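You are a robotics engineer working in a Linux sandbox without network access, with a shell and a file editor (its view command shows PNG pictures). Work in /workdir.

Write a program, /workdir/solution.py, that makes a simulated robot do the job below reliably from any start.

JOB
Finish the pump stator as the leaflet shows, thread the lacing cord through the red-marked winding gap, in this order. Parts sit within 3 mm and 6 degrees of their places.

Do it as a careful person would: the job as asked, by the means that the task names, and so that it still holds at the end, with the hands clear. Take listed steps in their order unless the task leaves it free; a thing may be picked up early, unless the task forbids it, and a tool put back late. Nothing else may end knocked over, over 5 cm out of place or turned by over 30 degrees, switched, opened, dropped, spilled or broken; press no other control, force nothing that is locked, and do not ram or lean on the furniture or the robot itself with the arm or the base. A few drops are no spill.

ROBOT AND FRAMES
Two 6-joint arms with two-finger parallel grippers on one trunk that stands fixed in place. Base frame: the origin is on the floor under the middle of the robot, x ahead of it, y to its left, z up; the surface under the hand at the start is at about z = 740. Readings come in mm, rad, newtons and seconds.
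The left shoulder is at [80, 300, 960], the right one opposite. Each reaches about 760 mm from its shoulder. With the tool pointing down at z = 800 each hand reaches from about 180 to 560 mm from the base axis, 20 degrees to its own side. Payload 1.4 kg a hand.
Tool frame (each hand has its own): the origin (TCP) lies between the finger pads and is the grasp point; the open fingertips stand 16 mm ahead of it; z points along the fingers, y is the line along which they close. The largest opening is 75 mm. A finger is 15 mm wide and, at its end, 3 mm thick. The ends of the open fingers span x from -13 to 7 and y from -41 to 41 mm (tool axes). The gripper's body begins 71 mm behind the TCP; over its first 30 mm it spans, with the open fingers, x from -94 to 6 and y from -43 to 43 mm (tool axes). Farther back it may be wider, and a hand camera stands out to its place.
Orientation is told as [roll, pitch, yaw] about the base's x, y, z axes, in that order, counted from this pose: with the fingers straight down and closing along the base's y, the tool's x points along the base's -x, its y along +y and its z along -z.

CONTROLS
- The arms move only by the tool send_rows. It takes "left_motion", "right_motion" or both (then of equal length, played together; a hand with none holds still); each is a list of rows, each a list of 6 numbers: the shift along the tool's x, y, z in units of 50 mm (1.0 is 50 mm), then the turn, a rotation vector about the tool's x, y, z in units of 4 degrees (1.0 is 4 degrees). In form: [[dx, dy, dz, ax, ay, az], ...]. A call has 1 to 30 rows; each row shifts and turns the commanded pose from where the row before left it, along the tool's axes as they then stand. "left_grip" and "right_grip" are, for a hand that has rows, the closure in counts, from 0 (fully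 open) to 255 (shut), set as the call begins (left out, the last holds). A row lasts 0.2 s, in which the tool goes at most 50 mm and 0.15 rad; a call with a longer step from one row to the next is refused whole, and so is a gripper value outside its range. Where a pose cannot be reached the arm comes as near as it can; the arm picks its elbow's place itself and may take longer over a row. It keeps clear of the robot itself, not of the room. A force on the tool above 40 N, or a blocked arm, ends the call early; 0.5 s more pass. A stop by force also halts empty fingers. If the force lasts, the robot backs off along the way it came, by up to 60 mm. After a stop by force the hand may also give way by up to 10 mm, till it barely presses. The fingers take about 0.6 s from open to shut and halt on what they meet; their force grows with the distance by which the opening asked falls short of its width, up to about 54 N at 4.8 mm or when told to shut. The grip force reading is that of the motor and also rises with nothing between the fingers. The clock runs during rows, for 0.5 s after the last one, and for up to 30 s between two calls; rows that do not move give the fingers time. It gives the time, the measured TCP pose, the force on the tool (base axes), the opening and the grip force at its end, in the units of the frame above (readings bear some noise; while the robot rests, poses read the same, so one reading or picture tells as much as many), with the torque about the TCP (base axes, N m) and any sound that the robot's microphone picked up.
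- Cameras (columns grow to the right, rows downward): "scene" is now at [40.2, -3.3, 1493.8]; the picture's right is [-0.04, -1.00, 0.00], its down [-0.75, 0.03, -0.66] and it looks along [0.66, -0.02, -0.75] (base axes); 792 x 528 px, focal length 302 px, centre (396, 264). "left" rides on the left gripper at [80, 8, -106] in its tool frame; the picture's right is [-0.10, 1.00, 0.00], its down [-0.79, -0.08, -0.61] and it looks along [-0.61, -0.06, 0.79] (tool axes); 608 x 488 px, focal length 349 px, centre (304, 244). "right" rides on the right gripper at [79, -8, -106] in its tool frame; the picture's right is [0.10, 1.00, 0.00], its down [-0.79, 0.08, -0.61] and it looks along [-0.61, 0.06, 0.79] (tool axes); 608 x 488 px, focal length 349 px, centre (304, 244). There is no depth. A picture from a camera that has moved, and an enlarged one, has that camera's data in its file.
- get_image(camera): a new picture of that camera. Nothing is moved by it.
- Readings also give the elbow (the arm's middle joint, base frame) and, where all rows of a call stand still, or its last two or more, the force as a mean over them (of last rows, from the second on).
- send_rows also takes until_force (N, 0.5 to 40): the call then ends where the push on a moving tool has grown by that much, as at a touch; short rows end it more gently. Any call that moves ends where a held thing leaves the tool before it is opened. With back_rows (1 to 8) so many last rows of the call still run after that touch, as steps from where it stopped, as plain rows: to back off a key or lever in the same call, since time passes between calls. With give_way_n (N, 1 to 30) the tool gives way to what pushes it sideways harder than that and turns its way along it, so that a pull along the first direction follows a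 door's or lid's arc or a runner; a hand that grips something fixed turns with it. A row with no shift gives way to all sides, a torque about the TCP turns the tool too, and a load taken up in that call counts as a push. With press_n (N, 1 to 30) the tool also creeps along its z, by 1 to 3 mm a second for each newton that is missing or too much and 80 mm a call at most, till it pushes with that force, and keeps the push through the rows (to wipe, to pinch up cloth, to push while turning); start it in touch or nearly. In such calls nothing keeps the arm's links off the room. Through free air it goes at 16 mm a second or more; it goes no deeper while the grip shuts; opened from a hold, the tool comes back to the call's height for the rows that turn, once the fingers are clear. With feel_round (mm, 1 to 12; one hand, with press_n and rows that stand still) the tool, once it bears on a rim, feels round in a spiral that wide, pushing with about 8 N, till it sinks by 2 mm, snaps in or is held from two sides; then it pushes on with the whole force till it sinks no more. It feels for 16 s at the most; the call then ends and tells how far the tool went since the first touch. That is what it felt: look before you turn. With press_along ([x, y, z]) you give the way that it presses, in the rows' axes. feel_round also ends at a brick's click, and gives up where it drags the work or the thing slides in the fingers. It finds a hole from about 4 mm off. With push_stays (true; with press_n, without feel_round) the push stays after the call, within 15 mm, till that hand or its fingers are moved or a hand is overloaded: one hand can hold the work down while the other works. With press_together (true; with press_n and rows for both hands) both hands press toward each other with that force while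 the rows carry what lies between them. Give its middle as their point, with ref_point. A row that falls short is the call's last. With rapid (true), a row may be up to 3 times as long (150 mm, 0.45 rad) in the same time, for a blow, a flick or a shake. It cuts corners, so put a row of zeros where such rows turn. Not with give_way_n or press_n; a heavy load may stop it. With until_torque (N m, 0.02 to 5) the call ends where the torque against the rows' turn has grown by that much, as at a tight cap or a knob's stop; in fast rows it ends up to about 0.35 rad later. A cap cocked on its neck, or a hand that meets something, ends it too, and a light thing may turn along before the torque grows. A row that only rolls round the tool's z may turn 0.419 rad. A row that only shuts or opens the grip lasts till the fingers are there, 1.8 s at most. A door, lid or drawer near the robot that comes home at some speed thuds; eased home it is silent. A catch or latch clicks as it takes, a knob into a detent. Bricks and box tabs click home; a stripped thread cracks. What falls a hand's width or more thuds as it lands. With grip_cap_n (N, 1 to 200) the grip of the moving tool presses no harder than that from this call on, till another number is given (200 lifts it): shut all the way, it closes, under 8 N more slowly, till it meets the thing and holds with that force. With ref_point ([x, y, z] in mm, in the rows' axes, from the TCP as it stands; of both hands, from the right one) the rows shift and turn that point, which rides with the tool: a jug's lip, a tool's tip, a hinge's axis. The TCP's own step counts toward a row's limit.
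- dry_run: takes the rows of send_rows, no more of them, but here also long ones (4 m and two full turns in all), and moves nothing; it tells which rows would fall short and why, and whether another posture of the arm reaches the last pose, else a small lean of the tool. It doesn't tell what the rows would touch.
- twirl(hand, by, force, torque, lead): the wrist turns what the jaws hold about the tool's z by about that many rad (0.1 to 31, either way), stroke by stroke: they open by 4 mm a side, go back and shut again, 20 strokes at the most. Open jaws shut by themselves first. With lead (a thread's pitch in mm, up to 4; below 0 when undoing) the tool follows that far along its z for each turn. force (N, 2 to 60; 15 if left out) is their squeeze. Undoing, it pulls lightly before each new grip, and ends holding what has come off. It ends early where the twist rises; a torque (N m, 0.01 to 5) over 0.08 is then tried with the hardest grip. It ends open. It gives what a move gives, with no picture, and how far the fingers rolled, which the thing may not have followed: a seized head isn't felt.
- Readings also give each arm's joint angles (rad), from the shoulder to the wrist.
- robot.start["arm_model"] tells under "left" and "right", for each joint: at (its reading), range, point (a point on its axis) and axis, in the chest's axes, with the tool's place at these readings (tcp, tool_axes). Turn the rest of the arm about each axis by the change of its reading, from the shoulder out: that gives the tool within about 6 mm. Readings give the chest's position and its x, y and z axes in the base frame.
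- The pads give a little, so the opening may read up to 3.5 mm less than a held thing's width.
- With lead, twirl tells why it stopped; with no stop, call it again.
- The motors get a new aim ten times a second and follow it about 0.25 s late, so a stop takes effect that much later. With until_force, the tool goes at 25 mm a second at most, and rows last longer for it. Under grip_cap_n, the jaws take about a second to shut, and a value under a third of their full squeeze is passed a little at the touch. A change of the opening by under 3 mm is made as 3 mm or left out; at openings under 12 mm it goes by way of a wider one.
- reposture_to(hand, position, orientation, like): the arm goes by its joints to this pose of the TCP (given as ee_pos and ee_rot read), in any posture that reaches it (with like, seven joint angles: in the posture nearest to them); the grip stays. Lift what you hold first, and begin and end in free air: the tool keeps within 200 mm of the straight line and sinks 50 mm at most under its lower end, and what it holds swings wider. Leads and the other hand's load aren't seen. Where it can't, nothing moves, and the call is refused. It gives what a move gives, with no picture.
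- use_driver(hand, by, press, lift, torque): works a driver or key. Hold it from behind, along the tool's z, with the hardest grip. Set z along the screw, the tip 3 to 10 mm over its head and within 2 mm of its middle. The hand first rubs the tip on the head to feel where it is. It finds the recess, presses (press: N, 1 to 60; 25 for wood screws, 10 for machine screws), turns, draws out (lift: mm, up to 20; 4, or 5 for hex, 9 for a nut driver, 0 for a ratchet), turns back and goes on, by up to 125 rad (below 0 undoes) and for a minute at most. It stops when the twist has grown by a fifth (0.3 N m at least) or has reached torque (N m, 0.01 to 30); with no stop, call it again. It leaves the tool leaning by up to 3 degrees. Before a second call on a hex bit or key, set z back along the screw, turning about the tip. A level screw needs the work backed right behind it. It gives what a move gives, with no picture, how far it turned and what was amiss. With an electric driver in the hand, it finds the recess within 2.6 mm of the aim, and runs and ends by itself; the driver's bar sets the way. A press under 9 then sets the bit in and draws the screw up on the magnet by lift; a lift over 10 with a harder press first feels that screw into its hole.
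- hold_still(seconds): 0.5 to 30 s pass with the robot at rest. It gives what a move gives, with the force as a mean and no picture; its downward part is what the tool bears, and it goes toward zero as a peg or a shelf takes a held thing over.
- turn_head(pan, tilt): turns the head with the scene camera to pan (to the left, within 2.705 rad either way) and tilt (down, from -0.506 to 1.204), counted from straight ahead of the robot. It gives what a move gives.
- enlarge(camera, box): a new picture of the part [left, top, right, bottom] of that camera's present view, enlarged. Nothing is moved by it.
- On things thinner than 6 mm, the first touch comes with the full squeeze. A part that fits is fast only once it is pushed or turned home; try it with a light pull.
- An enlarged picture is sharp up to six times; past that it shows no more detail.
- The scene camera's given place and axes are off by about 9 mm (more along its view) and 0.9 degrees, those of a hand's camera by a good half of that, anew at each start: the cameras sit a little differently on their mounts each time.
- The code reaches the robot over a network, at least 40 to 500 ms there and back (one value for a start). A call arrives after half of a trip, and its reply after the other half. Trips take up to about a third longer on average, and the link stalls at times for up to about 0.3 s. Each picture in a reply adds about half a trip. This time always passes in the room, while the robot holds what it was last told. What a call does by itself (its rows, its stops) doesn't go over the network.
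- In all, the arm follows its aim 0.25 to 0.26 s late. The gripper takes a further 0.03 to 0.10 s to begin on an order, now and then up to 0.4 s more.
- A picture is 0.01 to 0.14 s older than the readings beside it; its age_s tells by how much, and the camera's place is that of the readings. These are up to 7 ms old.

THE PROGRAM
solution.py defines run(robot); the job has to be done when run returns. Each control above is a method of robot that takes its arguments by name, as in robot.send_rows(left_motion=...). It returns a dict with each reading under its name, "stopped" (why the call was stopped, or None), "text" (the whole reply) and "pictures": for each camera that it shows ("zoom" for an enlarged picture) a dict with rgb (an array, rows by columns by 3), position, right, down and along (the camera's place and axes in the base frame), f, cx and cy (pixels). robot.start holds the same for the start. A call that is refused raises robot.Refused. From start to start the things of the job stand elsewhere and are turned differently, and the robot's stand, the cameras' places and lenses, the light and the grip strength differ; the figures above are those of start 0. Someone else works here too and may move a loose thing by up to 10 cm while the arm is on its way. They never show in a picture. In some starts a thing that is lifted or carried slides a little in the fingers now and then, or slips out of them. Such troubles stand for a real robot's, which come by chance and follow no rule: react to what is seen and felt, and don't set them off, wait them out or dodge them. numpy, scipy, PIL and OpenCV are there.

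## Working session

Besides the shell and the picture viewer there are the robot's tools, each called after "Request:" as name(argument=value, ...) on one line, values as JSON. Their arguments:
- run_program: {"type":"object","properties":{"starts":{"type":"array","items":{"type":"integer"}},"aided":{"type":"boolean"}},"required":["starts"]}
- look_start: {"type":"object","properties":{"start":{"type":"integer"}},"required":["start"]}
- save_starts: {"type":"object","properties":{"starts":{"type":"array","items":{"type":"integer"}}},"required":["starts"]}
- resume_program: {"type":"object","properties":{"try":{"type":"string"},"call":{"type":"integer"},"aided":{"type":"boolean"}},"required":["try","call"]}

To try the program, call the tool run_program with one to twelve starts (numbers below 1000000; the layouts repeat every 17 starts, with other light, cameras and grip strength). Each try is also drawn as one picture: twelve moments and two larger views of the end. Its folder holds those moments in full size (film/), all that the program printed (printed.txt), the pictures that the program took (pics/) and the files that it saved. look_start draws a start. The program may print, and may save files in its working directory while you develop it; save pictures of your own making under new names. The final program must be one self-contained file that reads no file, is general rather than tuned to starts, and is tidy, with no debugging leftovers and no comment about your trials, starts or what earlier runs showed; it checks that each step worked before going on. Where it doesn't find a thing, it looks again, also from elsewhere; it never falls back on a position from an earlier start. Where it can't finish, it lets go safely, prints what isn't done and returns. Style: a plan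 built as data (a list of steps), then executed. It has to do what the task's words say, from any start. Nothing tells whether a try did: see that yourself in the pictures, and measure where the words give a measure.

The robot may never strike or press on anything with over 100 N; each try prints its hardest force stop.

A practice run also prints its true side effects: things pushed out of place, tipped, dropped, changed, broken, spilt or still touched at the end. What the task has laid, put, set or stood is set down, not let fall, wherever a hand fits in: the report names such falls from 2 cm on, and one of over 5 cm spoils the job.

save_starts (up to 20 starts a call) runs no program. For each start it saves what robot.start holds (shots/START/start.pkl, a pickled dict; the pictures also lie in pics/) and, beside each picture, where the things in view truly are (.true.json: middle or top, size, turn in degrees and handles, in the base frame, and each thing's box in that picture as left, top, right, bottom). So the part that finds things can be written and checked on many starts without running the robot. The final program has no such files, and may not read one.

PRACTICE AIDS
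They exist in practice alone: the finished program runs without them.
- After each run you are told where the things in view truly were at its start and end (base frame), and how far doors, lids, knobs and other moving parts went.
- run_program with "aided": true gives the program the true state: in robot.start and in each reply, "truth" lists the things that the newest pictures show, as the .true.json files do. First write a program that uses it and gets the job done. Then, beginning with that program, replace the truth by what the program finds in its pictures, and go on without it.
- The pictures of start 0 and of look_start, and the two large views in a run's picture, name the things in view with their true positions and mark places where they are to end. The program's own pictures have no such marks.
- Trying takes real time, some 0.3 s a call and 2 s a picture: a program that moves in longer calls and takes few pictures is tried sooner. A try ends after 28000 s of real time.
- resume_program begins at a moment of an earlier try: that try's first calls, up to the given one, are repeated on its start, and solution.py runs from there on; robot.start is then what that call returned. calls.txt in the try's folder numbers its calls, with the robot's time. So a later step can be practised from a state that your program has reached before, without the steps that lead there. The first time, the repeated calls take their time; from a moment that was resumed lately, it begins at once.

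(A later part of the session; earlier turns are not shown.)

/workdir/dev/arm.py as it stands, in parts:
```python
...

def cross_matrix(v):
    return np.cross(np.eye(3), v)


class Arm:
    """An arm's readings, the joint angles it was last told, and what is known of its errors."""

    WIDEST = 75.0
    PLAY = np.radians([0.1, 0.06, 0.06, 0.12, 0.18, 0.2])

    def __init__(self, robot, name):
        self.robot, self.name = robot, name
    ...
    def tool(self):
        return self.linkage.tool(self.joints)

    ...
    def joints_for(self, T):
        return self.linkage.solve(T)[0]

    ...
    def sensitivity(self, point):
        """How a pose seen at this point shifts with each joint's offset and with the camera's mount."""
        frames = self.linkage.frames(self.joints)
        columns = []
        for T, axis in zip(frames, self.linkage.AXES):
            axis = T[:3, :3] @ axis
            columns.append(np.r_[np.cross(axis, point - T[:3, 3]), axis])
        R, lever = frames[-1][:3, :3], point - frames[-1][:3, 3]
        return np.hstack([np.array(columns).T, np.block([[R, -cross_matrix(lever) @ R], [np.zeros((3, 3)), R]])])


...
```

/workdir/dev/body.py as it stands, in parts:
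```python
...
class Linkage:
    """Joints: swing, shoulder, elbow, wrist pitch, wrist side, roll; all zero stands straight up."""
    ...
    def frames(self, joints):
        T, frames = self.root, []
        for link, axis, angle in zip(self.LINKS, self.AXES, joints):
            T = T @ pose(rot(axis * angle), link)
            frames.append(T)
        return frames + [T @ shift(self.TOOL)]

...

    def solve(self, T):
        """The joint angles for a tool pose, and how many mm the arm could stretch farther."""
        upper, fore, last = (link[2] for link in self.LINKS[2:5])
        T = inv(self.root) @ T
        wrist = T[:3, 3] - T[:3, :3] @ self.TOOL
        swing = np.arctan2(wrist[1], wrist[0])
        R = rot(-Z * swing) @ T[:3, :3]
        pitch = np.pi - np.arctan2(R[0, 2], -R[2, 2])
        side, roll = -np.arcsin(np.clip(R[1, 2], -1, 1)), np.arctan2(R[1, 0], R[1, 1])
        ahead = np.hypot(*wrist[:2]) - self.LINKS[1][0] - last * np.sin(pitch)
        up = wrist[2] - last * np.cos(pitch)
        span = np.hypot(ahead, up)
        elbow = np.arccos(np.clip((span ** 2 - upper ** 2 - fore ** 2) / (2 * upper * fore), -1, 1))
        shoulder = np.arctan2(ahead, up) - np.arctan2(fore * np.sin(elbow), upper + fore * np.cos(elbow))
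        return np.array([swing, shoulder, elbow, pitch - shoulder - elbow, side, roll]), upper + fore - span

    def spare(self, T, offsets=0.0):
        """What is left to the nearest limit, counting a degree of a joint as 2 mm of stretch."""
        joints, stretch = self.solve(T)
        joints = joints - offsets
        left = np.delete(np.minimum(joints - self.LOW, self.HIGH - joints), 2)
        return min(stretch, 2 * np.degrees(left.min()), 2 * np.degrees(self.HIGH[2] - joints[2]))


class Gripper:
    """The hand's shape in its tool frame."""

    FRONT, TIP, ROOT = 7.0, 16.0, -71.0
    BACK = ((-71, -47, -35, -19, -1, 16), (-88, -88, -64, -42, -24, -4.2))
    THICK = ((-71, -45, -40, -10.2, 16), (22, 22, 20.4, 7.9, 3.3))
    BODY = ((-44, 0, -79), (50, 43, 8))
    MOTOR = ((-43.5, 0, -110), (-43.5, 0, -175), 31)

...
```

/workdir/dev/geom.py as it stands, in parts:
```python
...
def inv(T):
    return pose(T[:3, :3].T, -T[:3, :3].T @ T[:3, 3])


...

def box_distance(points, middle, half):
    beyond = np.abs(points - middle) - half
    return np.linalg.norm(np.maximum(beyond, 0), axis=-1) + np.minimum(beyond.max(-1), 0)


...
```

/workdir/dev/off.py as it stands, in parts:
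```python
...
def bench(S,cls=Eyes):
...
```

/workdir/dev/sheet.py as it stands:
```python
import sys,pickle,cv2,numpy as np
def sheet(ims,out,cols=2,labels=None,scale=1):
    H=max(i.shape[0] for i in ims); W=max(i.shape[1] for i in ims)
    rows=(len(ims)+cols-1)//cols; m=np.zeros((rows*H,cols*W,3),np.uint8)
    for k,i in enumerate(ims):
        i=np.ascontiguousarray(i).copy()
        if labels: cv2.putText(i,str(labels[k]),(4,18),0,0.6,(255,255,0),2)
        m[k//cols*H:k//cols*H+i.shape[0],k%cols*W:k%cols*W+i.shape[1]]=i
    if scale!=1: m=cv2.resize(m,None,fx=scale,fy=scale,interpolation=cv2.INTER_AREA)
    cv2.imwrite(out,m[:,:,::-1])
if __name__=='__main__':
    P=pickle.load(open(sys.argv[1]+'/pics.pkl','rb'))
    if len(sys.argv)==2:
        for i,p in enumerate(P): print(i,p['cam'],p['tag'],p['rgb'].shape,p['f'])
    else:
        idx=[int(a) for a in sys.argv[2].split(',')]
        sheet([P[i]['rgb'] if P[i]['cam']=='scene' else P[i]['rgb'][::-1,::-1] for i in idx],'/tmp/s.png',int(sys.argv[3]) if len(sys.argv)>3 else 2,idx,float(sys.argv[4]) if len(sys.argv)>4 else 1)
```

```bash
cd /workdir/dev; cat bench.py eyes.py grips.py
```

```text
from arm import *

# ---------------------------------------------------------------- the bench: what stands where, and ways round it


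class Bench:
    """Everything is told in the stator's frame."""

    WALL = 125.0
    PARKED = np.radians([35, 5, 88, 87, 0, 0])

    def __init__(self, robot):
        self.robot = robot
        self.arms = [Arm(robot, "left"), Arm(robot, "right")]
        self.arms[0].partner, self.arms[1].partner = self.arms[::-1]
        self.calibration = Calibration(self.arms)
        self.stator = Stator()
        self.parts, self.racks = [], []
        self.chance = np.random.default_rng(0)

    def parked(self, arm):
        return self.PARKED * (arm.gripper.side, 1, 1, 1, 1, 1)

    def standing(self, without=()):
        return [part for part in self.parts if part not in without and all(arm.held is not part for arm in self.arms)]

    def gap(self, balls, without=()):
        """From these balls to the nearest thing on the bench, as far as that is under 30 mm."""
        points, radii = balls[:, :3], balls[:, 3]
        gap = min(30, (np.minimum(points[:, 2] - BENCH, self.WALL - points[:, 0]) - radii).min())
        things = [(self.stator.distance, HERE, np.zeros(3), (97, 97, 95))] if self.stator not in without else []
        things += [(part.distance, part.T, part.middle, part.half + 2) for part in self.standing(without)]
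        things += [(None, HERE, *rack) for rack in self.racks]
        for measure, T, middle, half in things:
            near = (np.abs(points - apply(T, middle)) - np.abs(T[:3, :3]) @ half).max(1) < gap + radii
            if near.any():
                local = apply(inv(T), points[near])
                gap = min(gap, ((measure(local) if measure else box_distance(local, middle, half)) - radii[near]).min())
        return gap

    def clearance(self, arm, joints, opening=None, without=(), carrying=True):
        """The least gap between this arm, in this posture, and the things on the bench."""
        opening = arm.opening if opening is None else opening
        T, balls = arm.balls(joints, opening, carrying)
        gap = self.gap(balls, without)
        spots = np.vstack([self.stator.spots] + [apply(part.T, part.spots) for part in self.standing(without)
                                                 if np.linalg.norm(part.centre - T[:3, 3]) < 200])
        return min(gap, arm.gripper.distance(apply(inv(T), spots), opening).min() - 1.5)

    def elbow_room(self, arm, joints, others=None, openings=None):
        """The least gap between the two arms."""
        other = arm.partner
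        sides = list(zip((arm, other), (joints, other.joints if others is None else others),
                         openings or (arm.opening, other.opening)))
        gaps = []
        for first, second in (sides, sides[::-1]):
            balls = first[0].balls(*first[1:], carrying=openings is None)[1]
            gaps.append((second[0].distance(balls[:, :3], *second[1:]) - balls[:, 3]).min())
        return min(gaps)

    def free(self, arm, path, gap, room):
        return all(self.clearance(arm, joints) > gap and self.elbow_room(arm, joints) > room
                   for joints in path[len(path) // 2::-1] + path[len(path) // 2 + 1:])

    def raised(self, arm, joints, lift, back):
        T = shift(Z * lift) @ arm.linkage.tool(joints) @ shift(-Z * back)
        return arm.joints_for(T) if arm.spare(T) > 0 else joints

    def route(self, arm, goal):
        """A short clear way by the joints from where the arm is told to be to the goal."""
        start = arm.told + arm.offsets
        gap = min(14, 0.7 * min(self.clearance(arm, start), self.clearance(arm, goal)) - 0.5)
        room = min(25, 0.7 * min(self.elbow_room(arm, start), self.elbow_room(arm, goal)) - 0.5)
        detours = ((0, 0), (50, 0), (25, 50), (110, 20), (70, 110), (190, 50), (0, 70), (150, 160))
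        heads, tails = ([self.raised(arm, end, *detour) for detour in detours] for end in (start, goal))
        ways = [[start, head, tail, goal] for head in heads for tail in tails]
        ways += [[start, head, self.parked(arm), tail, goal] for head in heads for tail in tails]
        known = {}
        for way in sorted(ways, key=lambda way: np.abs(np.diff(way, axis=0) * (3, 3, 2, 1, 1, 0.5)).max(1).sum()):
            legs = [(a, b) for a, b in zip(way, way[1:]) if np.abs(a - b).max() > 1e-6]
            for a, b in legs:
                key = a.tobytes() + b.tobytes()
                if key not in known:
                    known[key] = self.free(arm, arm.swing(a, b, 12), gap, room)
                if not known[key]:
                    break
            else:
                return [joints for a, b in legs for joints in arm.swing(a, b) + [b]][:-1]
        return None

    def travel(self, arm, goal, opening=None):
        """Take the arm to these joint angles, sending the other arm aside if it is in the way."""
        other = arm.partner
        path = self.route(arm, goal) if self.elbow_room(arm, goal) > 8 else None
        if path is None and np.abs(other.joints - self.parked(other)).max() > 0.1:
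            self.travel(other, self.parked(other))
            path = self.route(arm, goal)
        if path is None:
            raise Trouble(f"no clear way for the {arm.name} arm")
        if not arm.follow(path + [goal] * 4, opening):
            raise Trouble(f"the {arm.name} arm was stopped: {arm.stopped}")
from bench import *

# ---------------------------------------------------------------- looking


def direction(azimuth, elevation):
    return (turn(Z, azimuth) @ turn(Y, -elevation))[:3, 0]


class Eyes(Bench):
    def photo(self, arm, point, span):
        """A picture that covers span mm round the point, from an arm's camera or (None) the head's."""
        T, (f, size) = (arm.camera, arm.lens) if arm else (self.head, self.head_lens)
        local = apply(inv(T), point)
        half = size / 2 / np.clip(size[1] * local[2] / (span * f), 1, 6)
        middle = np.clip(size / 2 + f * local[:2] / max(local[2], 1), half, size - half)
        box = [float(value) for value in (*(middle - half), *(middle + half))]
        view = View(self.robot.enlarge(camera=arm.name if arm else "scene", box=box)["pictures"]["zoom"], T)
        view.arm = arm
        return view

    def screen(self, view, target):
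        """Tell the view what may stand in front of the target."""
        view.screens = [self.solid_for(view.arm, view.T, target)]
        return view

    def solid_for(self, watcher, camera, target):
        def solid(points):
            inside = np.zeros(len(points), bool)
            if target is not self.stator:
                near = (np.abs(points) < 96).all(1)
                inside[near] = self.stator.solid(points[near])
            boxes = [(part.T, part.middle, part.half + 1.5) for part in self.parts if part is not target]
            for T, middle, half in boxes + [(HERE, *rack) for rack in self.racks]:
                if np.linalg.norm(apply(T, middle) - points[0]) < 200:
                    inside |= (np.abs(apply(inv(T), points) - middle) < half).all(1)
            for arm in self.arms:
                if arm is watcher:
                    local = apply(arm.mount @ inv(camera), points)
                    near = (np.abs(local - (-40, 0, -35)) < (55, 65, 56)).all(1)
                    inside[near] |= arm.gripper.distance(local[near], arm.opening) < 0.8
                else:
                    inside |= arm.distance(points, arm.joints, arm.opening) < 2.5
            return inside
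        return solid

    def sight_stator(self, view, tries=1):
        """Set a hand camera's picture right by the stator in it, and learn from that."""
        arm = view.arm
        doubt = self.calibration.doubt(arm, np.zeros(3))
        fit = locate(self.stator, [self.screen(view, self.stator)], HERE, 2 * doubt, tries)
        log("stator", arm.name, fit.share, fit.count, twist_to(HERE, fit.T), view=view, items=[(self.stator, fit.T)])
        if fit.share < 0.5 or fit.count < 60:
            return False
        self.calibration.learn(arm, inv(view.T) @ fit.T, fit.covariance)
        view.T = inv(fit.T) @ view.T
        view.fit = fit
        return True

    def eyes_round(self, point, elevations, distances, count):
        """Random places for a camera round the point."""
        return [point + direction(self.chance.uniform(-180, 180), self.chance.uniform(*elevations))
                * self.chance.uniform(*distances) for _ in range(count)]

    def viewpoints(self, arm, point, eye, tries, field=((-0.4, 0.4), (-0.42, -0.3))):
        """Reachable postures with the camera at eye and the point in this field of its picture."""
        sight = unit(point - eye)
        right = unit(np.cross(Z, sight))
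        for _ in range(tries):
            spot = unit(np.r_[self.chance.uniform(*np.transpose(field)), 1])
            R = (np.c_[right, np.cross(sight, right), sight] @ rot(Z * self.chance.uniform(-2.4, 2.4))
                 @ rot(unit(np.cross(spot, Z)) * np.arccos(spot[2])))
            T = pose(R, eye) @ inv(arm.mount)
            if arm.spare(T) > 12:
                yield arm.joints_for(T)

    def find_mount(self, arm):
        """Find where the camera sits on its hand from the open fingers in its picture."""
        R = arm.mount[:3, :3]
        doubt = np.diag(spread(1, 0.5) ** 2)
        doubt[:3, :3] = R @ np.diag([5.0, 5.0, 9.0]) ** 2 @ R.T
        view = self.photo(arm, apply(arm.tool, (0, 0, -5)), 125)
        view.T = arm.mount
        fit = locate(Fingers(arm.opening), [view], HERE, doubt, 24, 5)
        log("mount", arm.name, fit.share, twist_to(HERE, fit.T), view=view, items=[(Fingers(arm.opening), fit.T)])
        if fit.share > 0.75:
            self.calibration.set_mount(arm, inv(fit.T) @ arm.mount, fit.covariance)
        return fit.share > 0.75

    def find_stator(self):
        """Find the copper ring in the head's picture, then the whole stator in an enlarged one."""
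        picture = self.robot.get_image(camera="scene")["pictures"]["scene"]
        view = View(picture)
        self.head, self.head_lens = view.told, (view.f, view.size)
        grid = np.stack(np.meshgrid(np.arange(300, 800, 4.0), np.arange(-450, 450, 4.0), 740 - BENCH + 25), -1)[:, :, 0]
        radius = 4 * np.hypot(*np.meshgrid(np.arange(-25, 26), np.arange(-25, 26)))
        ring, beside = np.abs(radius - 60) < 9, (radius < 35) | (np.abs(radius - 89) < 9)
        copper = sample(view.log, view.project(grid)[0]) @ np.float32(COPPER)
        score = cv2.filter2D(copper, -1, ring / ring.sum() - beside / beside.sum())
        peaks = np.argwhere(score == cv2.dilate(score, np.ones((25, 25), np.uint8)))
        for peak in sorted(map(tuple, peaks), key=lambda peak: -score[peak])[:2]:
            view = self.photo(None, grid[peak], 240)
            for yaw in (0, 0, 7, -7, 15, -15):
                guess = shift(grid[peak] - Z * 25) @ turn(Z, yaw)
                fit = locate(self.stator, [view], guess, np.r_[9, 9, 9, np.radians([1, 1, 2])], 20)
                log("scene", fit.share, fit.count, fit.T[:3, 3], view=view, items=[(self.stator, fit.T)])
                if fit.share > 0.55:
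                    self.head = inv(fit.T) @ view.told
                    middle = view.at_height(view.project(fit.T[:3, 3])[0], 740 - BENCH)
                    self.calibration.move_base(inv(shift(middle) @ turn(Z, np.degrees(rotvec(fit.T[:3, :3])[2]) / 2)))
                    return True
        return False

    def calibrate(self, arm, sightings=4):
        """Look at the stator from several unlike postures to learn the arm's errors."""
        options = [joints for eye in self.eyes_round(Z * 15, (38, 65), (210, 300), 1500)
                   for joints in self.viewpoints(arm, Z * 15, eye, 2) if arm.linkage.tool(joints)[2, 3] > 135][:60]
        visited, good = [], 0
        for _ in range(sightings + 4):
            usable = [joints for joints in options if self.clearance(arm, joints) > 25]
            if visited:
                joints = max(usable, key=lambda joints: min(np.linalg.norm(joints - old) for old in visited))
            else:
                joints = min(usable, key=lambda joints: np.abs(joints[4:]).sum())
            visited.append(joints)
            self.travel(arm, joints, 0)
            good += self.sight_stator(self.photo(arm, Z * 15, 190 if good else 260), 30 if good < 3 else 10)
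            if good == sightings:
                return
        raise Trouble(f"the {arm.name} camera could not find the stator")

    def search(self, kind, view, T, floor):
        """Fits of this kind of part, posed like T but anywhere in the picture; nothing shows under floor."""
        shape, fits = kind(T), []
        level = apply(T, shape.middle)[2]
        view.screens = [lambda points: points[:, 2] < floor]
        for column in np.linspace(0.1, 0.9, 5):
            middle = view.at_height(view.size * (column, 0.5), level)
            here = shift(middle - apply(T, shape.middle)) @ T
            edges = moved(here, shape.edges(apply(inv(here), view.T[:3, 3])))
            for score, way in scan(view, edges[edges[:, 2] > floor + 1], middle, 4):
                if score > 0.25 and abs(view.project(middle + way)[0][0] / view.size[0] - column) < 0.13:
                    fit = refine(shape, [view], shift(way) @ here, np.r_[6, 6, 1.2, np.radians([1.5, 1.5, 5])], (5, 4, 3, 2))
                    fits.append((score * fit.share, fit))
        return fits

    def survey(self, wanted):
        """Find the parts that stand in their racks; wanted tells how many there are of each kind."""
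        sightings = {kind: [] for kind in wanted}
        for point in [(-60, y, BENCH + 30) for y in (235, -230, -430)]:
            view = self.photo(None, point, 240)
            for kind in wanted:
                sightings[kind] += self.search(kind, view, shift(0, 0, BENCH + kind.FOOT), BENCH + kind.RACK)
        for kind, count in wanted.items():
            log(kind.NAME, [(round(m, 2), fit.T[:3, 3].round(1)) for m, fit in sorted(sightings[kind], key=lambda s: -s[0])][:10])
            found = []
            for merit, fit in sorted(sightings[kind], key=lambda sighting: -sighting[0]):
                place = fit.T[:3, 3]
                if np.hypot(*place[:2]) > 100 and all(np.hypot(*(place - part.T[:3, 3])[:2]) > 20 for part in self.parts + found):
                    found.append(kind(fit.T))
            if issubclass(kind, RedSleeve):
                others = [part.centre for part in self.parts if isinstance(part, Sleeve)]
                found.sort(key=lambda part: np.linalg.norm(part.centre - np.mean(others, 0)) > 90)
            self.parts += found[:count]
        self.racks = [(np.r_[part.T[:2, 3], BENCH + part.RACK / 2], np.array([25, 28, part.RACK / 2])) for part in self.parts]
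from eyes import *

# ---------------------------------------------------------------- choosing grips


class Hold:
    """A way to hold a part: the tool's pose in the part's frame, and the width between the pads."""

    def __init__(self, T, width, cost=0.0):
        self.T, self.width, self.cost = T, width, cost

    def mirrored(self, S):
        return Hold(S @ self.T, self.width, self.cost)


def pinch(height, heading, tilt, bite):
    """The tool's pose with its pads bite mm over a part's middle line at this height."""
    return shift(Z * height) @ tool_axes(heading, tilt) @ shift(Z * (bite - Gripper.TIP))


class Seat:
    """Where a part belongs, and how far it is slid in to get there."""

    def __init__(self, name, kind, T, stroke):
        self.name, self.kind, self.T, self.stroke = name, kind, T, stroke

    def above(self, lift):
        return shift(Z * lift) @ self.T


class WedgeSeat(Seat):
    def __init__(self, angle):
        super().__init__(f"wedge at {angle:g} degrees", Wedge, station(angle, Stator.SLOT, Stator.WEDGE_TOP - Wedge.LENGTH),
                         Wedge.LENGTH - Stator.WEDGE_TOP)
        self.angle = angle

    def holds(self):
        return [Hold(pinch(59, 0, tilt, 5), 9, abs(tilt - 53) / 4) for tilt in range(35, 72, 3)]
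```

```bash
cd /workdir; grep -v 'settle\|stator' runs/015_start0/log.txt | cut -c6-190; cat runs/015_start0/printed.txt
```

```text
 c0 t0 wall clock 1798946939.18 
 c30 t95 post 0.70 [-150.38 -125.06  197.56] 
 c32 t100 look left slot wedge 1.00 71 [-0.37  2.34 -2.2   0.48 -0.08 -0.  ] [2.78 0.3  0.53 0.33 1.93 1.95] [ov1]
 c34 t102 look left slot wedge 1.00 71 [-0.41 -0.05  0.57 -0.11 -0.18  0.07] [1.78 0.25 0.15 0.28 1.41 1.44] [ov2]
 c36 t106 closed 7.80 
 c38 t108 look left slot wedge 1.00 95 [-0.24 -0.36  0.26  0.23 -0.04 -0.55] [0.52 0.12 0.17 0.26 1.74 1.61] [ov3]
 c38 t108 in hand vs plan [-0.82  0.36 -0.4   0.46  0.14 -0.54] 
 c40 t116 CHECKPOINT 40 hover 
 c42 t116 held 0.93 [ov6]
 c42 t116 held 0.57 [ov7]
 c42 t116   own-both [ 0.49 -0.38 -0.23  1.1   1.51 -0.8 ] slip [-0.69  0.21  0.28 -1.3  -1.27  0.59] true-read [ 0.95  0.35 -0.  ] 
 c42 t116 AT [-1.45  2.66 13.21 -0.13 -1.99  0.55] 
 c42 t116   lower [  1.45  -2.66 -10.21] lag [0.52 0.92 3.74] [ 0.49 -0.33  0.88] 
 c43 t119   lower [ 2.23 -0.36 -4.34] lag [-0.86  1.21  0.9 ] [-4.02  2.01 -0.9 ] 
 c44 t120   lower [-0.09  0.14 -1.73] lag [-0.54  0.69  1.25] [-3.49  2.02 -0.05] 
 c45 t121   lower [-0.6  -0.53 -0.49] lag [0.32 0.81 2.26] [-1.77  0.9   0.72] 
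 c47 t121 held 0.84 [ov10]
 c47 t121 held 0.55 [ov11]
 c47 t121   own-both [ 0.33 -0.3  -0.03  0.28  0.49 -0.58] slip [ 0.23  0.05 -0.17  0.14 -0.36  0.22] true-read [ 0.1  -0.08 -0.26] 
 c47 t121 AT [ 0.38 -0.07  3.02  0.21 -0.59  0.35] 
 c47 t121   lower [-0.38  0.07 -9.02] lag [0.32 0.81 2.26] [-1.77  0.9   0.72] 
 c48 t125   lower [-0.74  0.34 -7.73] lag [0.4  0.22 3.95] [-0.07  0.1   1.1 ] 
 c49 t126   lower [ 0.68 -0.52 -3.4 ] lag [0.05 1.06 2.64] [-4.53  2.01 -0.36] 
 c50 t127   lower [ 0.02  0.02 -1.71] lag [0.05 0.6  3.94] [-1.06  0.88  0.5 ] 
 c51 t129   lower [ 0.2  -0.04  1.64] lag [0.06 0.54 2.82] [-0.31  0.64  0.65] 
 c53 t129 held 0.73 [ov14]
 c53 t129 held 0.67 [ov15]
 c53 t129   own-both [ 0.2  -0.17 -0.03  0.13  0.2  -0.61] slip [-0.05  0.01 -0.01 -0.11  0.    0.38] true-read [ 0.13 -0.29 -0.08] 
 c53 t129 AT [ 0.   -0.19 -7.47  0.18  0.07  0.4 ] 
 c53 t129 CHECKPOINT 53 entered 
 c53 t129   lower [ -0.     0.19 -16.53] lag [0.05 0.54 2.82] [-0.31  0.64  0.65] 
 c54 t132   lower [  0.14  -0.15 -11.92] lag [-0.04  0.83  3.2 ] [ 1.39 -0.51  0.95] 
 c55 t133   lower [-0.8  -0.18 -7.74] lag [0.85 0.76 4.01] [-1.78  1.17  1.33] 
 c56 t134   lower [-0.18  0.1  -1.86] lag [0.68 0.7  3.13] [ 1.55 -0.49  0.78] 
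 c57 t136   lower [-0.58 -0.36 -0.53] lag [1.18 0.92 4.14] [-0.05 -0.32  1.42] 
 c59 t136 held 0.00 [ov18]
 c59 t136   own-both [0. 0. 0. 0. 0. 0.] slip [0. 0. 0. 0. 0. 0.] true-read [-109.17  -60.18   93.04] 
 c59 t136 AT [-108.6   -59.91   69.65   79.39   31.46   -8.67] 
 c60 t139 released [ 0.87  0.72  3.76 -0.1  -0.39  0.11] [-2.15  0.94  0.65] 
 c61 t139 after [ov19]
 c63 t141 after [ov20]
 c63 t141 CHECKPOINT 63 released 
 c64 t146 post 0.66 [-184.85  -78.49  263.88] 
 c66 t150 look left slot wedge 1.00 69 [-0.06  1.99 -3.11  0.61 -0.11 -0.01] [2.77 0.34 0.52 0.35 1.93 1.96] [ov21]
 c68 t153 look left slot wedge 1.00 71 [-0.37  0.18  0.92 -0.13 -0.16  0.07] [1.81 0.26 0.15 0.31 1.41 1.44] [ov22]
 c71 t158 closed 7.80 
 c73 t160 look left slot wedge 0.99 91 [-0.49 -0.28  0.43 -0.22  0.   -0.54] [0.56 0.12 0.17 0.3  1.79 1.62] [ov23]
 c73 t160 in hand vs plan [ 0.11 -0.2   1.04 -0.19 -0.09 -0.54] 
 c75 t168 CHECKPOINT 75 hover 
 c77 t168 held 0.85 [ov26]
 c77 t168 held 0.36 [ov27]
 c77 t168   own-both [ 0.48 -0.83 -0.01  0.67  0.35  0.34] slip [-0.43  0.77 -0.   -0.12 -0.13 -1.09] true-read [ 0.36  0.28 -0.4 ] 
 c77 t168 AT [-2.54  1.98 12.86  0.37 -0.3  -0.99] 
 c77 t168   lower [ 2.54 -1.98 -9.86] lag [0.85 0.47 4.36] [-0.3   0.29  0.92] 
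 c78 t172   lower [ 2.22 -0.44 -5.74] lag [0.08 1.24 3.27] [-2.52  1.41  0.74] 
 c79 t173   lower [ 1.16  0.1  -1.94] lag [-0.27  1.35  2.46] [-1.99  1.13  0.64] 
 c80 t174   lower [-0.93 -0.56 -0.14] lag [0.66 0.55 3.07] [ 0.92 -0.1   0.42] 
 c82 t174 held 0.88 [ov30]
 c82 t174 held 0.46 [ov31]
 c82 t174   own-both [ 0.1  -0.18 -0.05  1.31  0.84  0.58] slip [ 0.36 -0.29  0.05 -0.7  -0.79 -1.04] true-read [ 0.2   0.61 -0.12] 
 c82 t174 AT [ 0.91  0.91  3.42  0.48 -1.21 -1.2 ] 
 c82 t174   lower [-0.91 -0.91 -9.42] lag [0.66 0.55 3.07] [ 0.92 -0.1   0.42] 
 c83 t178   lower [ 0.52 -0.13 -5.8 ] lag [0.39 0.98 2.5 ] [-4.1   1.91 -0.06] 
 c84 t179   lower [-0.66 -0.37 -3.33] lag [0.83 0.65 2.98] [ 2.58 -0.84  0.62] 
 c85 t180   lower [-0.56  0.77 -3.02] lag [ 0.33 -0.11  5.68] [-2.18  1.61  0.24] 
 c86 t182   lower [-0.52  0.09  0.26] lag [ 0.72 -0.15  5.39] [-0.77  0.28  0.89] 
 c88 t182 held 0.83 [ov34]
 c88 t182 held 0.49 [ov35]
 c88 t182   own-both [ 0.07 -0.15 -0.    0.52  0.4   0.01] slip [ 0.04  0.07 -0.04 -0.16 -0.23  0.  ] true-read [ 0.07  0.29 -0.08] 
 c88 t182 AT [ 0.64 -0.23 -6.28  0.02 -0.49 -0.17] 
 c88 t182 CHECKPOINT 88 entered 
 c88 t182   lower [ -0.64   0.23 -17.72] lag [ 0.72 -0.15  5.39] [-0.77  0.28  0.89] 
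 c89 t185   lower [ -0.23   0.06 -12.13] lag [0.57 0.12 4.77] [-2.04  0.64  0.81] 
 c90 t186   lower [-0.4   0.03 -7.51] lag [ 0.61 -0.34  5.16] [ 2.42 -0.45  0.81] 
 c91 t188   lower [-0.38 -0.3  -2.92] lag [ 0.87 -0.3   5.55] [-1.85  0.9   1.08] 
 c92 t189   lower [-0.39 -0.15  0.37] lag [ 0.9  -0.43  5.66] [0.26 0.   1.11] 
 c94 t189 held 0.05 [ov38]
 c94 t189   own-both [ 0.01  0.02  0.01  0.08 -0.01 -0.07] slip [ 0.06  0.1   0.06 -0.23  0.04  0.19] true-read [-110.79  -59.08  157.01] 
 c94 t189 AT [-110.41  -59.53  132.72   48.4    16.51   32.41] 
 c95 t192 released [ 1.41  0.78  4.43 -0.15 -0.63  0.08] [0.43 0.2  0.43] 
 c96 t192 after [ov39]
 c98 t194 after [ov40]
 c98 t194 CHECKPOINT 98 released 
 c99 t200 post 0.69 [-101.61 -195.88  185.37] 
 c101 t204 look left slot wedge 1.00 71 [-0.3   2.19 -2.64  0.84 -0.1   0.01] [2.7  0.33 0.48 0.33 1.93 1.96] [ov41]
 c103 t206 look left slot wedge 1.00 71 [-0.21 -0.03  0.3  -0.12 -0.12  0.03] [1.8  0.26 0.15 0.31 1.42 1.44] [ov42]
 c106 t211 closed 7.80 
 c108 t214 look left slot wedge 1.00 95 [-1.09  0.52  0.31  0.3   0.05 -0.73] [0.57 0.12 0.19 0.3  1.78 1.64] [ov43]
 c108 t214 in hand vs plan [-1.23  0.3   0.14  0.32 -0.02 -0.62] 
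 c110 t221 CHECKPOINT 110 hover 
 c112 t221 held 0.90 [ov46]
 c112 t221 held 0.35 [ov47]
 c112 t221   own-both [ 0.35 -0.12 -0.05  0.36  1.49  0.49] slip [-0.5   0.02  0.14 -0.44 -1.56 -0.49] true-read [-0.32 -2.38  0.09] 
 c112 t221 AT [-1.52 -4.15 13.54 -0.22 -2.09 -0.84] 
 c112 t221   lower [  1.52   4.15 -10.54] lag [ 0.08 -0.94  4.27] [-0.97  0.05  0.93] 
 c113 t224   lower [ 2.21  0.99 -4.97] lag [-1.22 -0.23  1.71] [-4.56  2.27 -0.53] 
 c114 t226   lower [ 0.62  0.31 -2.05] lag [-0.79 -0.13  1.8 ] [-3.36  1.55 -0.57] 
 c115 t227   lower [0.17 0.13 0.32] lag [-0.87 -0.23  1.98] [-3.62  1.82 -0.06] 
 c117 t227 held 0.81 [ov50]
 c117 t227 held 0.41 [ov51]
 c117 t227   own-both [ 0.18 -0.06 -0.05  0.06  0.28  0.14] slip [-0.04 -0.02  0.04 -0.   -0.08 -0.12] true-read [-0.26 -1.86  0.  ] 
 c117 t227 AT [-0.23 -0.24  2.62  0.14 -0.5  -0.48] 
 c117 t227   lower [ 0.23  0.24 -8.62] lag [-0.87 -0.23  1.98] [-3.62  1.82 -0.06] 
 c118 t230   lower [-0.85  0.51 -6.57] lag [ 0.08 -0.81  2.94] [-2.6   1.15 -0.02] 
 c119 t231   lower [-0.93  0.49 -4.97] lag [ 0.44 -1.19  4.32] [ 1.68 -0.87  0.83] 
 c120 t233   lower [-0.23  0.4  -1.8 ] lag [ 0.35 -1.27  4.15] [ 1.25 -0.97  0.21] 
 c121 t234   lower [-0.24 -0.03 -0.21] lag [ 0.48 -1.09  4.85] [ 0.68 -0.36  0.18] 
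 c123 t234 held 0.78 [ov54]
 c123 t234 held 0.57 [ov55]
 c123 t234   own-both [ 0.23 -0.07 -0.    0.01  0.12 -1.33] slip [-0.19 -0.05 -0.06 -0.06  0.11  1.25] true-read [ 0.06 -1.18  0.12] 
 c123 t234 AT [ 0.29  0.32 -5.71 -0.09 -0.08  1.28] 
 c123 t234 CHECKPOINT 123 entered 
 c123 t234   lower [ -0.29  -0.32 -18.29] lag [ 0.48 -1.09  4.85] [ 0.68 -0.36  0.18] 
 c124 t237   lower [ -0.41  -0.2  -13.7 ] lag [ 0.88 -1.03  5.27] [ 0.07 -0.11  0.98] 
 c125 t239   lower [-0.4  -0.05 -7.11] lag [ 0.71 -0.9   3.64] [-0.36  0.18  0.5 ] 
 c126 t240   lower [-0.5  -0.34 -2.53] lag [ 1.13 -0.9   4.06] [ 0.06 -0.09  1.42] 
 c127 t241   lower [-0.19 -0.09 -1.01] lag [ 0.91 -0.9   5.56] [ 0.35 -0.45  0.73] 
 c128 t242   lower [0.22 0.33 1.28] lag [ 0.91 -0.88  4.79] [-3.54  2.02  0.78] 
 c130 t242 held 0.07 [ov58]
 c130 t242   own-both [ 0.    0.    0.    0.01  0.01 -0.01] slip [ 0.17  0.03  0.21 -0.2  -0.09  0.17] true-read [-20.21 -89.43 144.39] 
 c130 t242 AT [-20.44 -88.28 118.99  92.51  33.4   -0.77] 
 c131 t246 released [ 0.81 -0.48  5.6  -0.21 -0.56 -0.1 ] [-2.27  0.71  0.95] 
 c132 t246 after [ov59]
 c134 t248 after [ov60]
 c134 t248 CHECKPOINT 134 released 
```

View /workdir/runs/015_start0/film.png

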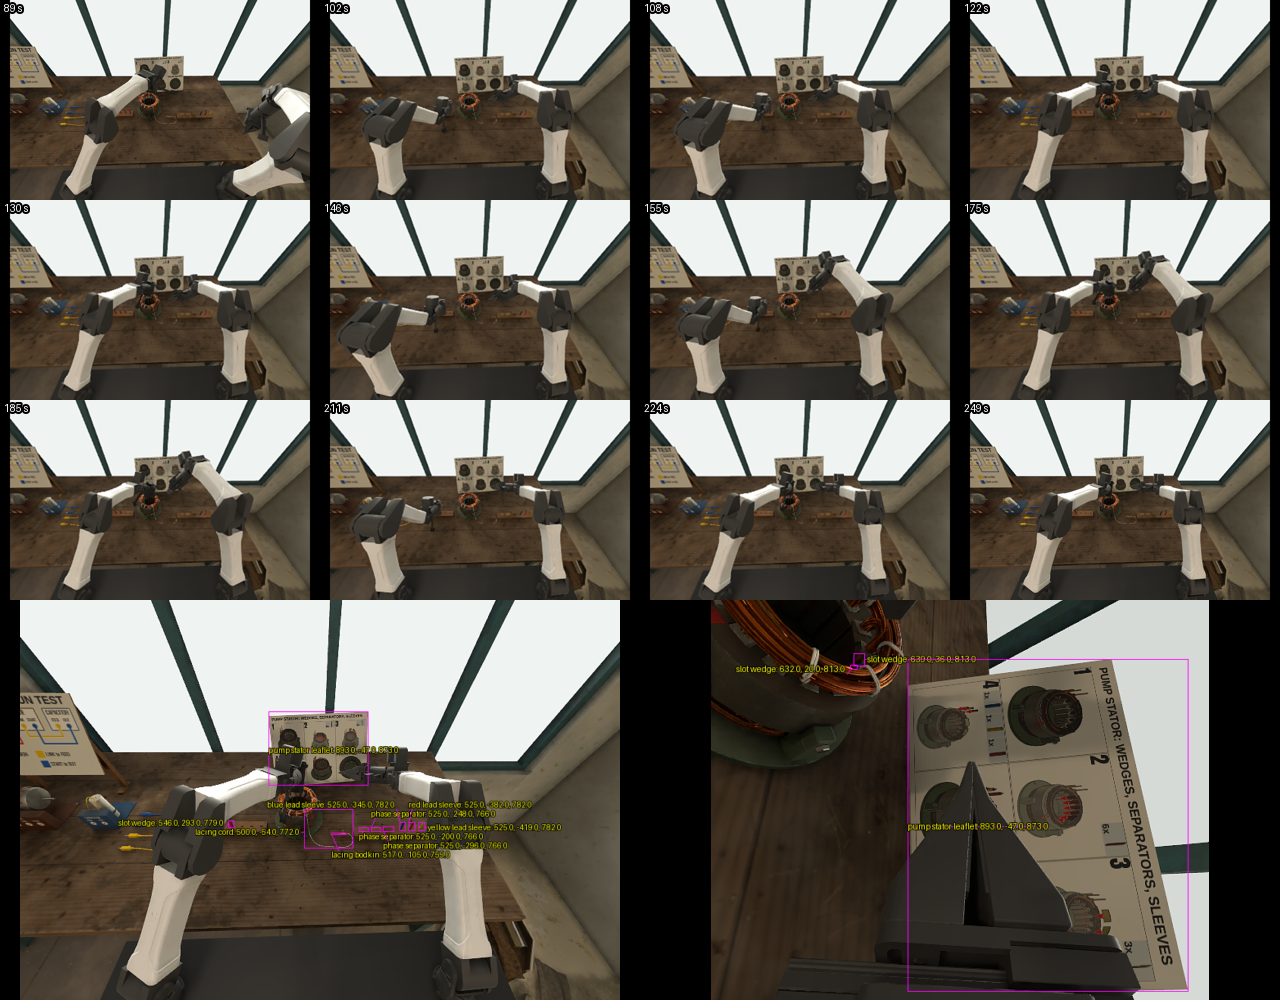

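```bash
cd /workdir; cat dev/ov.py; python3 dev/ov.py 015_start0 14,15,18,19,20,59 3 0.7
```

```text
import sys,cv2
from sheet import sheet
run=sys.argv[1]; idx=[int(a) for a in sys.argv[2].split(',')]
sheet([cv2.imread(f'/workdir/runs/{run}/ov/{i:03d}.jpg')[:,:,::-1] for i in idx],'/tmp/s.png',int(sys.argv[3]) if len(sys.argv)>3 else 2,idx,float(sys.argv[4]) if len(sys.argv)>4 else 1)
```

View /tmp/s.png

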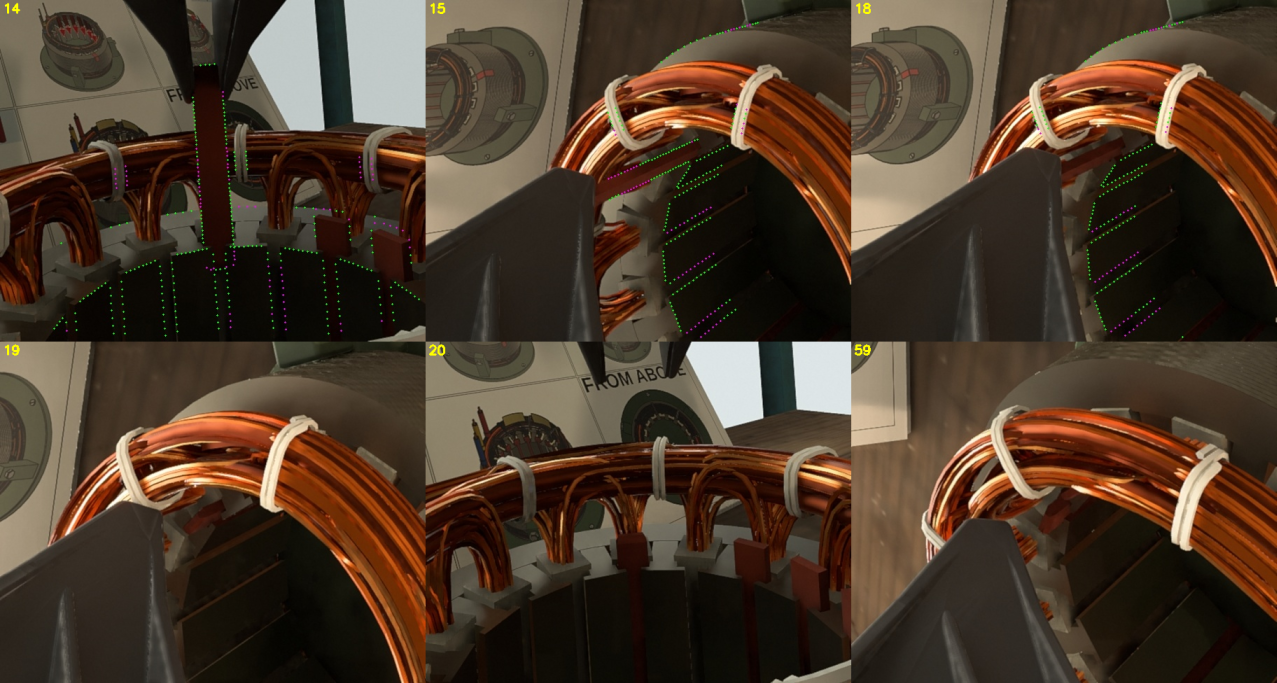

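```bash
cd /workdir/dev
cp work.py old_work.py; cp grips.py old_grips.py
python3 - <<'E'
import re
s=open('body.py').read()
old=s[s.index('    def solve(self, T):'):s.index('class Gripper')]
new='''    def solve(self, T):
        """The joint angles for tool poses, and how many mm the arm could stretch farther."""
        upper, fore, last = (link[2] for link in self.LINKS[2:5])
        T = inv(self.root) @ T
        x, y, z = (T[..., :3, :] @ np.r_[np.negative(self.TOOL), 1]).T
        swing = np.arctan2(y, x)
        north, west, upward = (T[..., k, :3].T for k in range(3))
        forward, sideways = north * np.cos(swing) + west * np.sin(swing), west * np.cos(swing) - north * np.sin(swing)
        pitch = np.pi - np.arctan2(forward[2], -upward[2])
        side, roll = -np.arcsin(np.clip(sideways[2], -1, 1)), np.arctan2(sideways[0], sideways[1])
        ahead, up = np.hypot(x, y) - self.LINKS[1][0] - last * np.sin(pitch), z - last * np.cos(pitch)
        span = np.hypot(ahead, up)
        elbow = np.arccos(np.clip((span ** 2 - upper ** 2 - fore ** 2) / (2 * upper * fore), -1, 1))
        shoulder = np.arctan2(ahead, up) - np.arctan2(fore * np.sin(elbow), upper + fore * np.cos(elbow))
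        return np.stack([swing, shoulder, elbow, pitch - shoulder - elbow, side, roll], -1), upper + fore - span

    def spare(self, T, offsets=0.0):
        """What is left to the nearest limit, counting a degree of a joint as 2 mm of stretch."""
        joints, stretch = self.solve(T)
        below, above = joints - offsets - self.LOW, self.HIGH - joints + offsets
        return np.minimum(stretch, 2 * np.degrees(np.minimum(np.delete(below, 2, -1).min(-1), above.min(-1))))


'''
open('body.py','w').write(s.replace(old,new))
s=open('geom.py').read()
s=s.replace('''def box_distance(''','''def cross_matrix(v):
    return np.cross(np.eye(3), v)


def leverage(T, point):
    """How a pose at this point, fixed to frame T, moves with a twist in T's own axes."""
    R = T[:3, :3]
    return np.block([[R, -cross_matrix(point - T[:3, 3]) @ R], [np.zeros((3, 3)), R]])


def box_distance(''',1)
open('geom.py','w').write(s)
s=open('arm.py').read()
s=s.replace('''def cross_matrix(v):
    return np.cross(np.eye(3), v)


''','')
s=s.replace('''        R, lever = frames[-1][:3, :3], point - frames[-1][:3, 3]
        return np.hstack([np.array(columns).T, np.block([[R, -cross_matrix(lever) @ R], [np.zeros((3, 3)), R]])])''','''        return np.hstack([np.array(columns).T, leverage(frames[-1], point)])''')
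open('arm.py','w').write(s)
E
cat > /tmp/t.py <<'E'
import sys; sys.path.insert(0,'/workdir/dev')
from off import *
b=bench((595,45)); arm=b.arms[0]
J=np.random.default_rng(0).uniform(Linkage.LOW*.7,Linkage.HIGH*.7,(2000,6))
T=np.array([arm.linkage.tool(j) for j in J]); t=time.time(); s=arm.spare(T); print(time.time()-t)
k=s>0; print(k.mean(), np.median(np.abs(arm.joints_for(T)-J)[k].max(1)), arm.spare(T[5]), s[5], arm.joints_for(T[5]),J[5])
E
./py /tmp/t.py; cat feas2.py
```

```text
0.0011794567108154297
0.8085 5.551115123125783e-16 4.515084868753206 4.515084868753206 [ 0.66 -0.08  0.26  0.64  0.05 -0.54] [ 0.66 -0.08  0.26  0.64  0.05 -0.54]
from feas import *
LP=np.vstack([line(station(a,66,33)[:3,3],station(a,66,92)[:3,3],2) for a in Stator.LEADS.values()])
def clear2(h,T,w):
    return min(clear(h,T,w),G[h].distance(apply(inv(T),LP),w).min()-1.5)
def sep_grasp(d,s,dip,t):
    # d=-90: hand comes from +y ; s = position of the lower tip corner toward the hand's side
    back=min(17-s,dip*np.tan(np.radians(t))); fore=min(17+s,dip/np.tan(np.radians(t)),12*np.cos(np.radians(t)))
    mid=s+(back-fore)/2; sg=-np.sign(d)
    return shift(-60,0,0)@station(sg*np.degrees(mid/60),60,28-dip)@shift(0,sg*(s-mid),0)@tool_axes(d,t)@shift(-7,0,-16),back+fore,mid
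if __name__=='__main__':
  a=22.5
  for S in LAY:
    W=shift(*S,835); out=[]
    for s in(-12,-8,-4,0,4,8):
      for dip in (6,8):
       for t in range(18,86,4):
        g,ov,mid=sep_grasp(-90,s,dip,t)
        for lean in(0,5,10,15):
          for yaw in(0,-3):
            def at(depth): return station(a,60,31-depth)@turn(Z,yaw)@turn(Y,lean)@g
            sp=min(L['left'].spare(W@at(k)) for k in(-8,6))
            if sp<6: continue
            c=clear2('left',at(5),3)
            out.append((min(sp/4,c,4)-0.1*lean+0.2*yaw,s,dip,t,lean,yaw,round(mid),round(sp),round(float(c),1)))
    out.sort(reverse=True)
    print(S,'all',[o[1:] for o in out[:2]],' s>=-4',[o[1:] for o in out if o[1]>=-4][:2])
```

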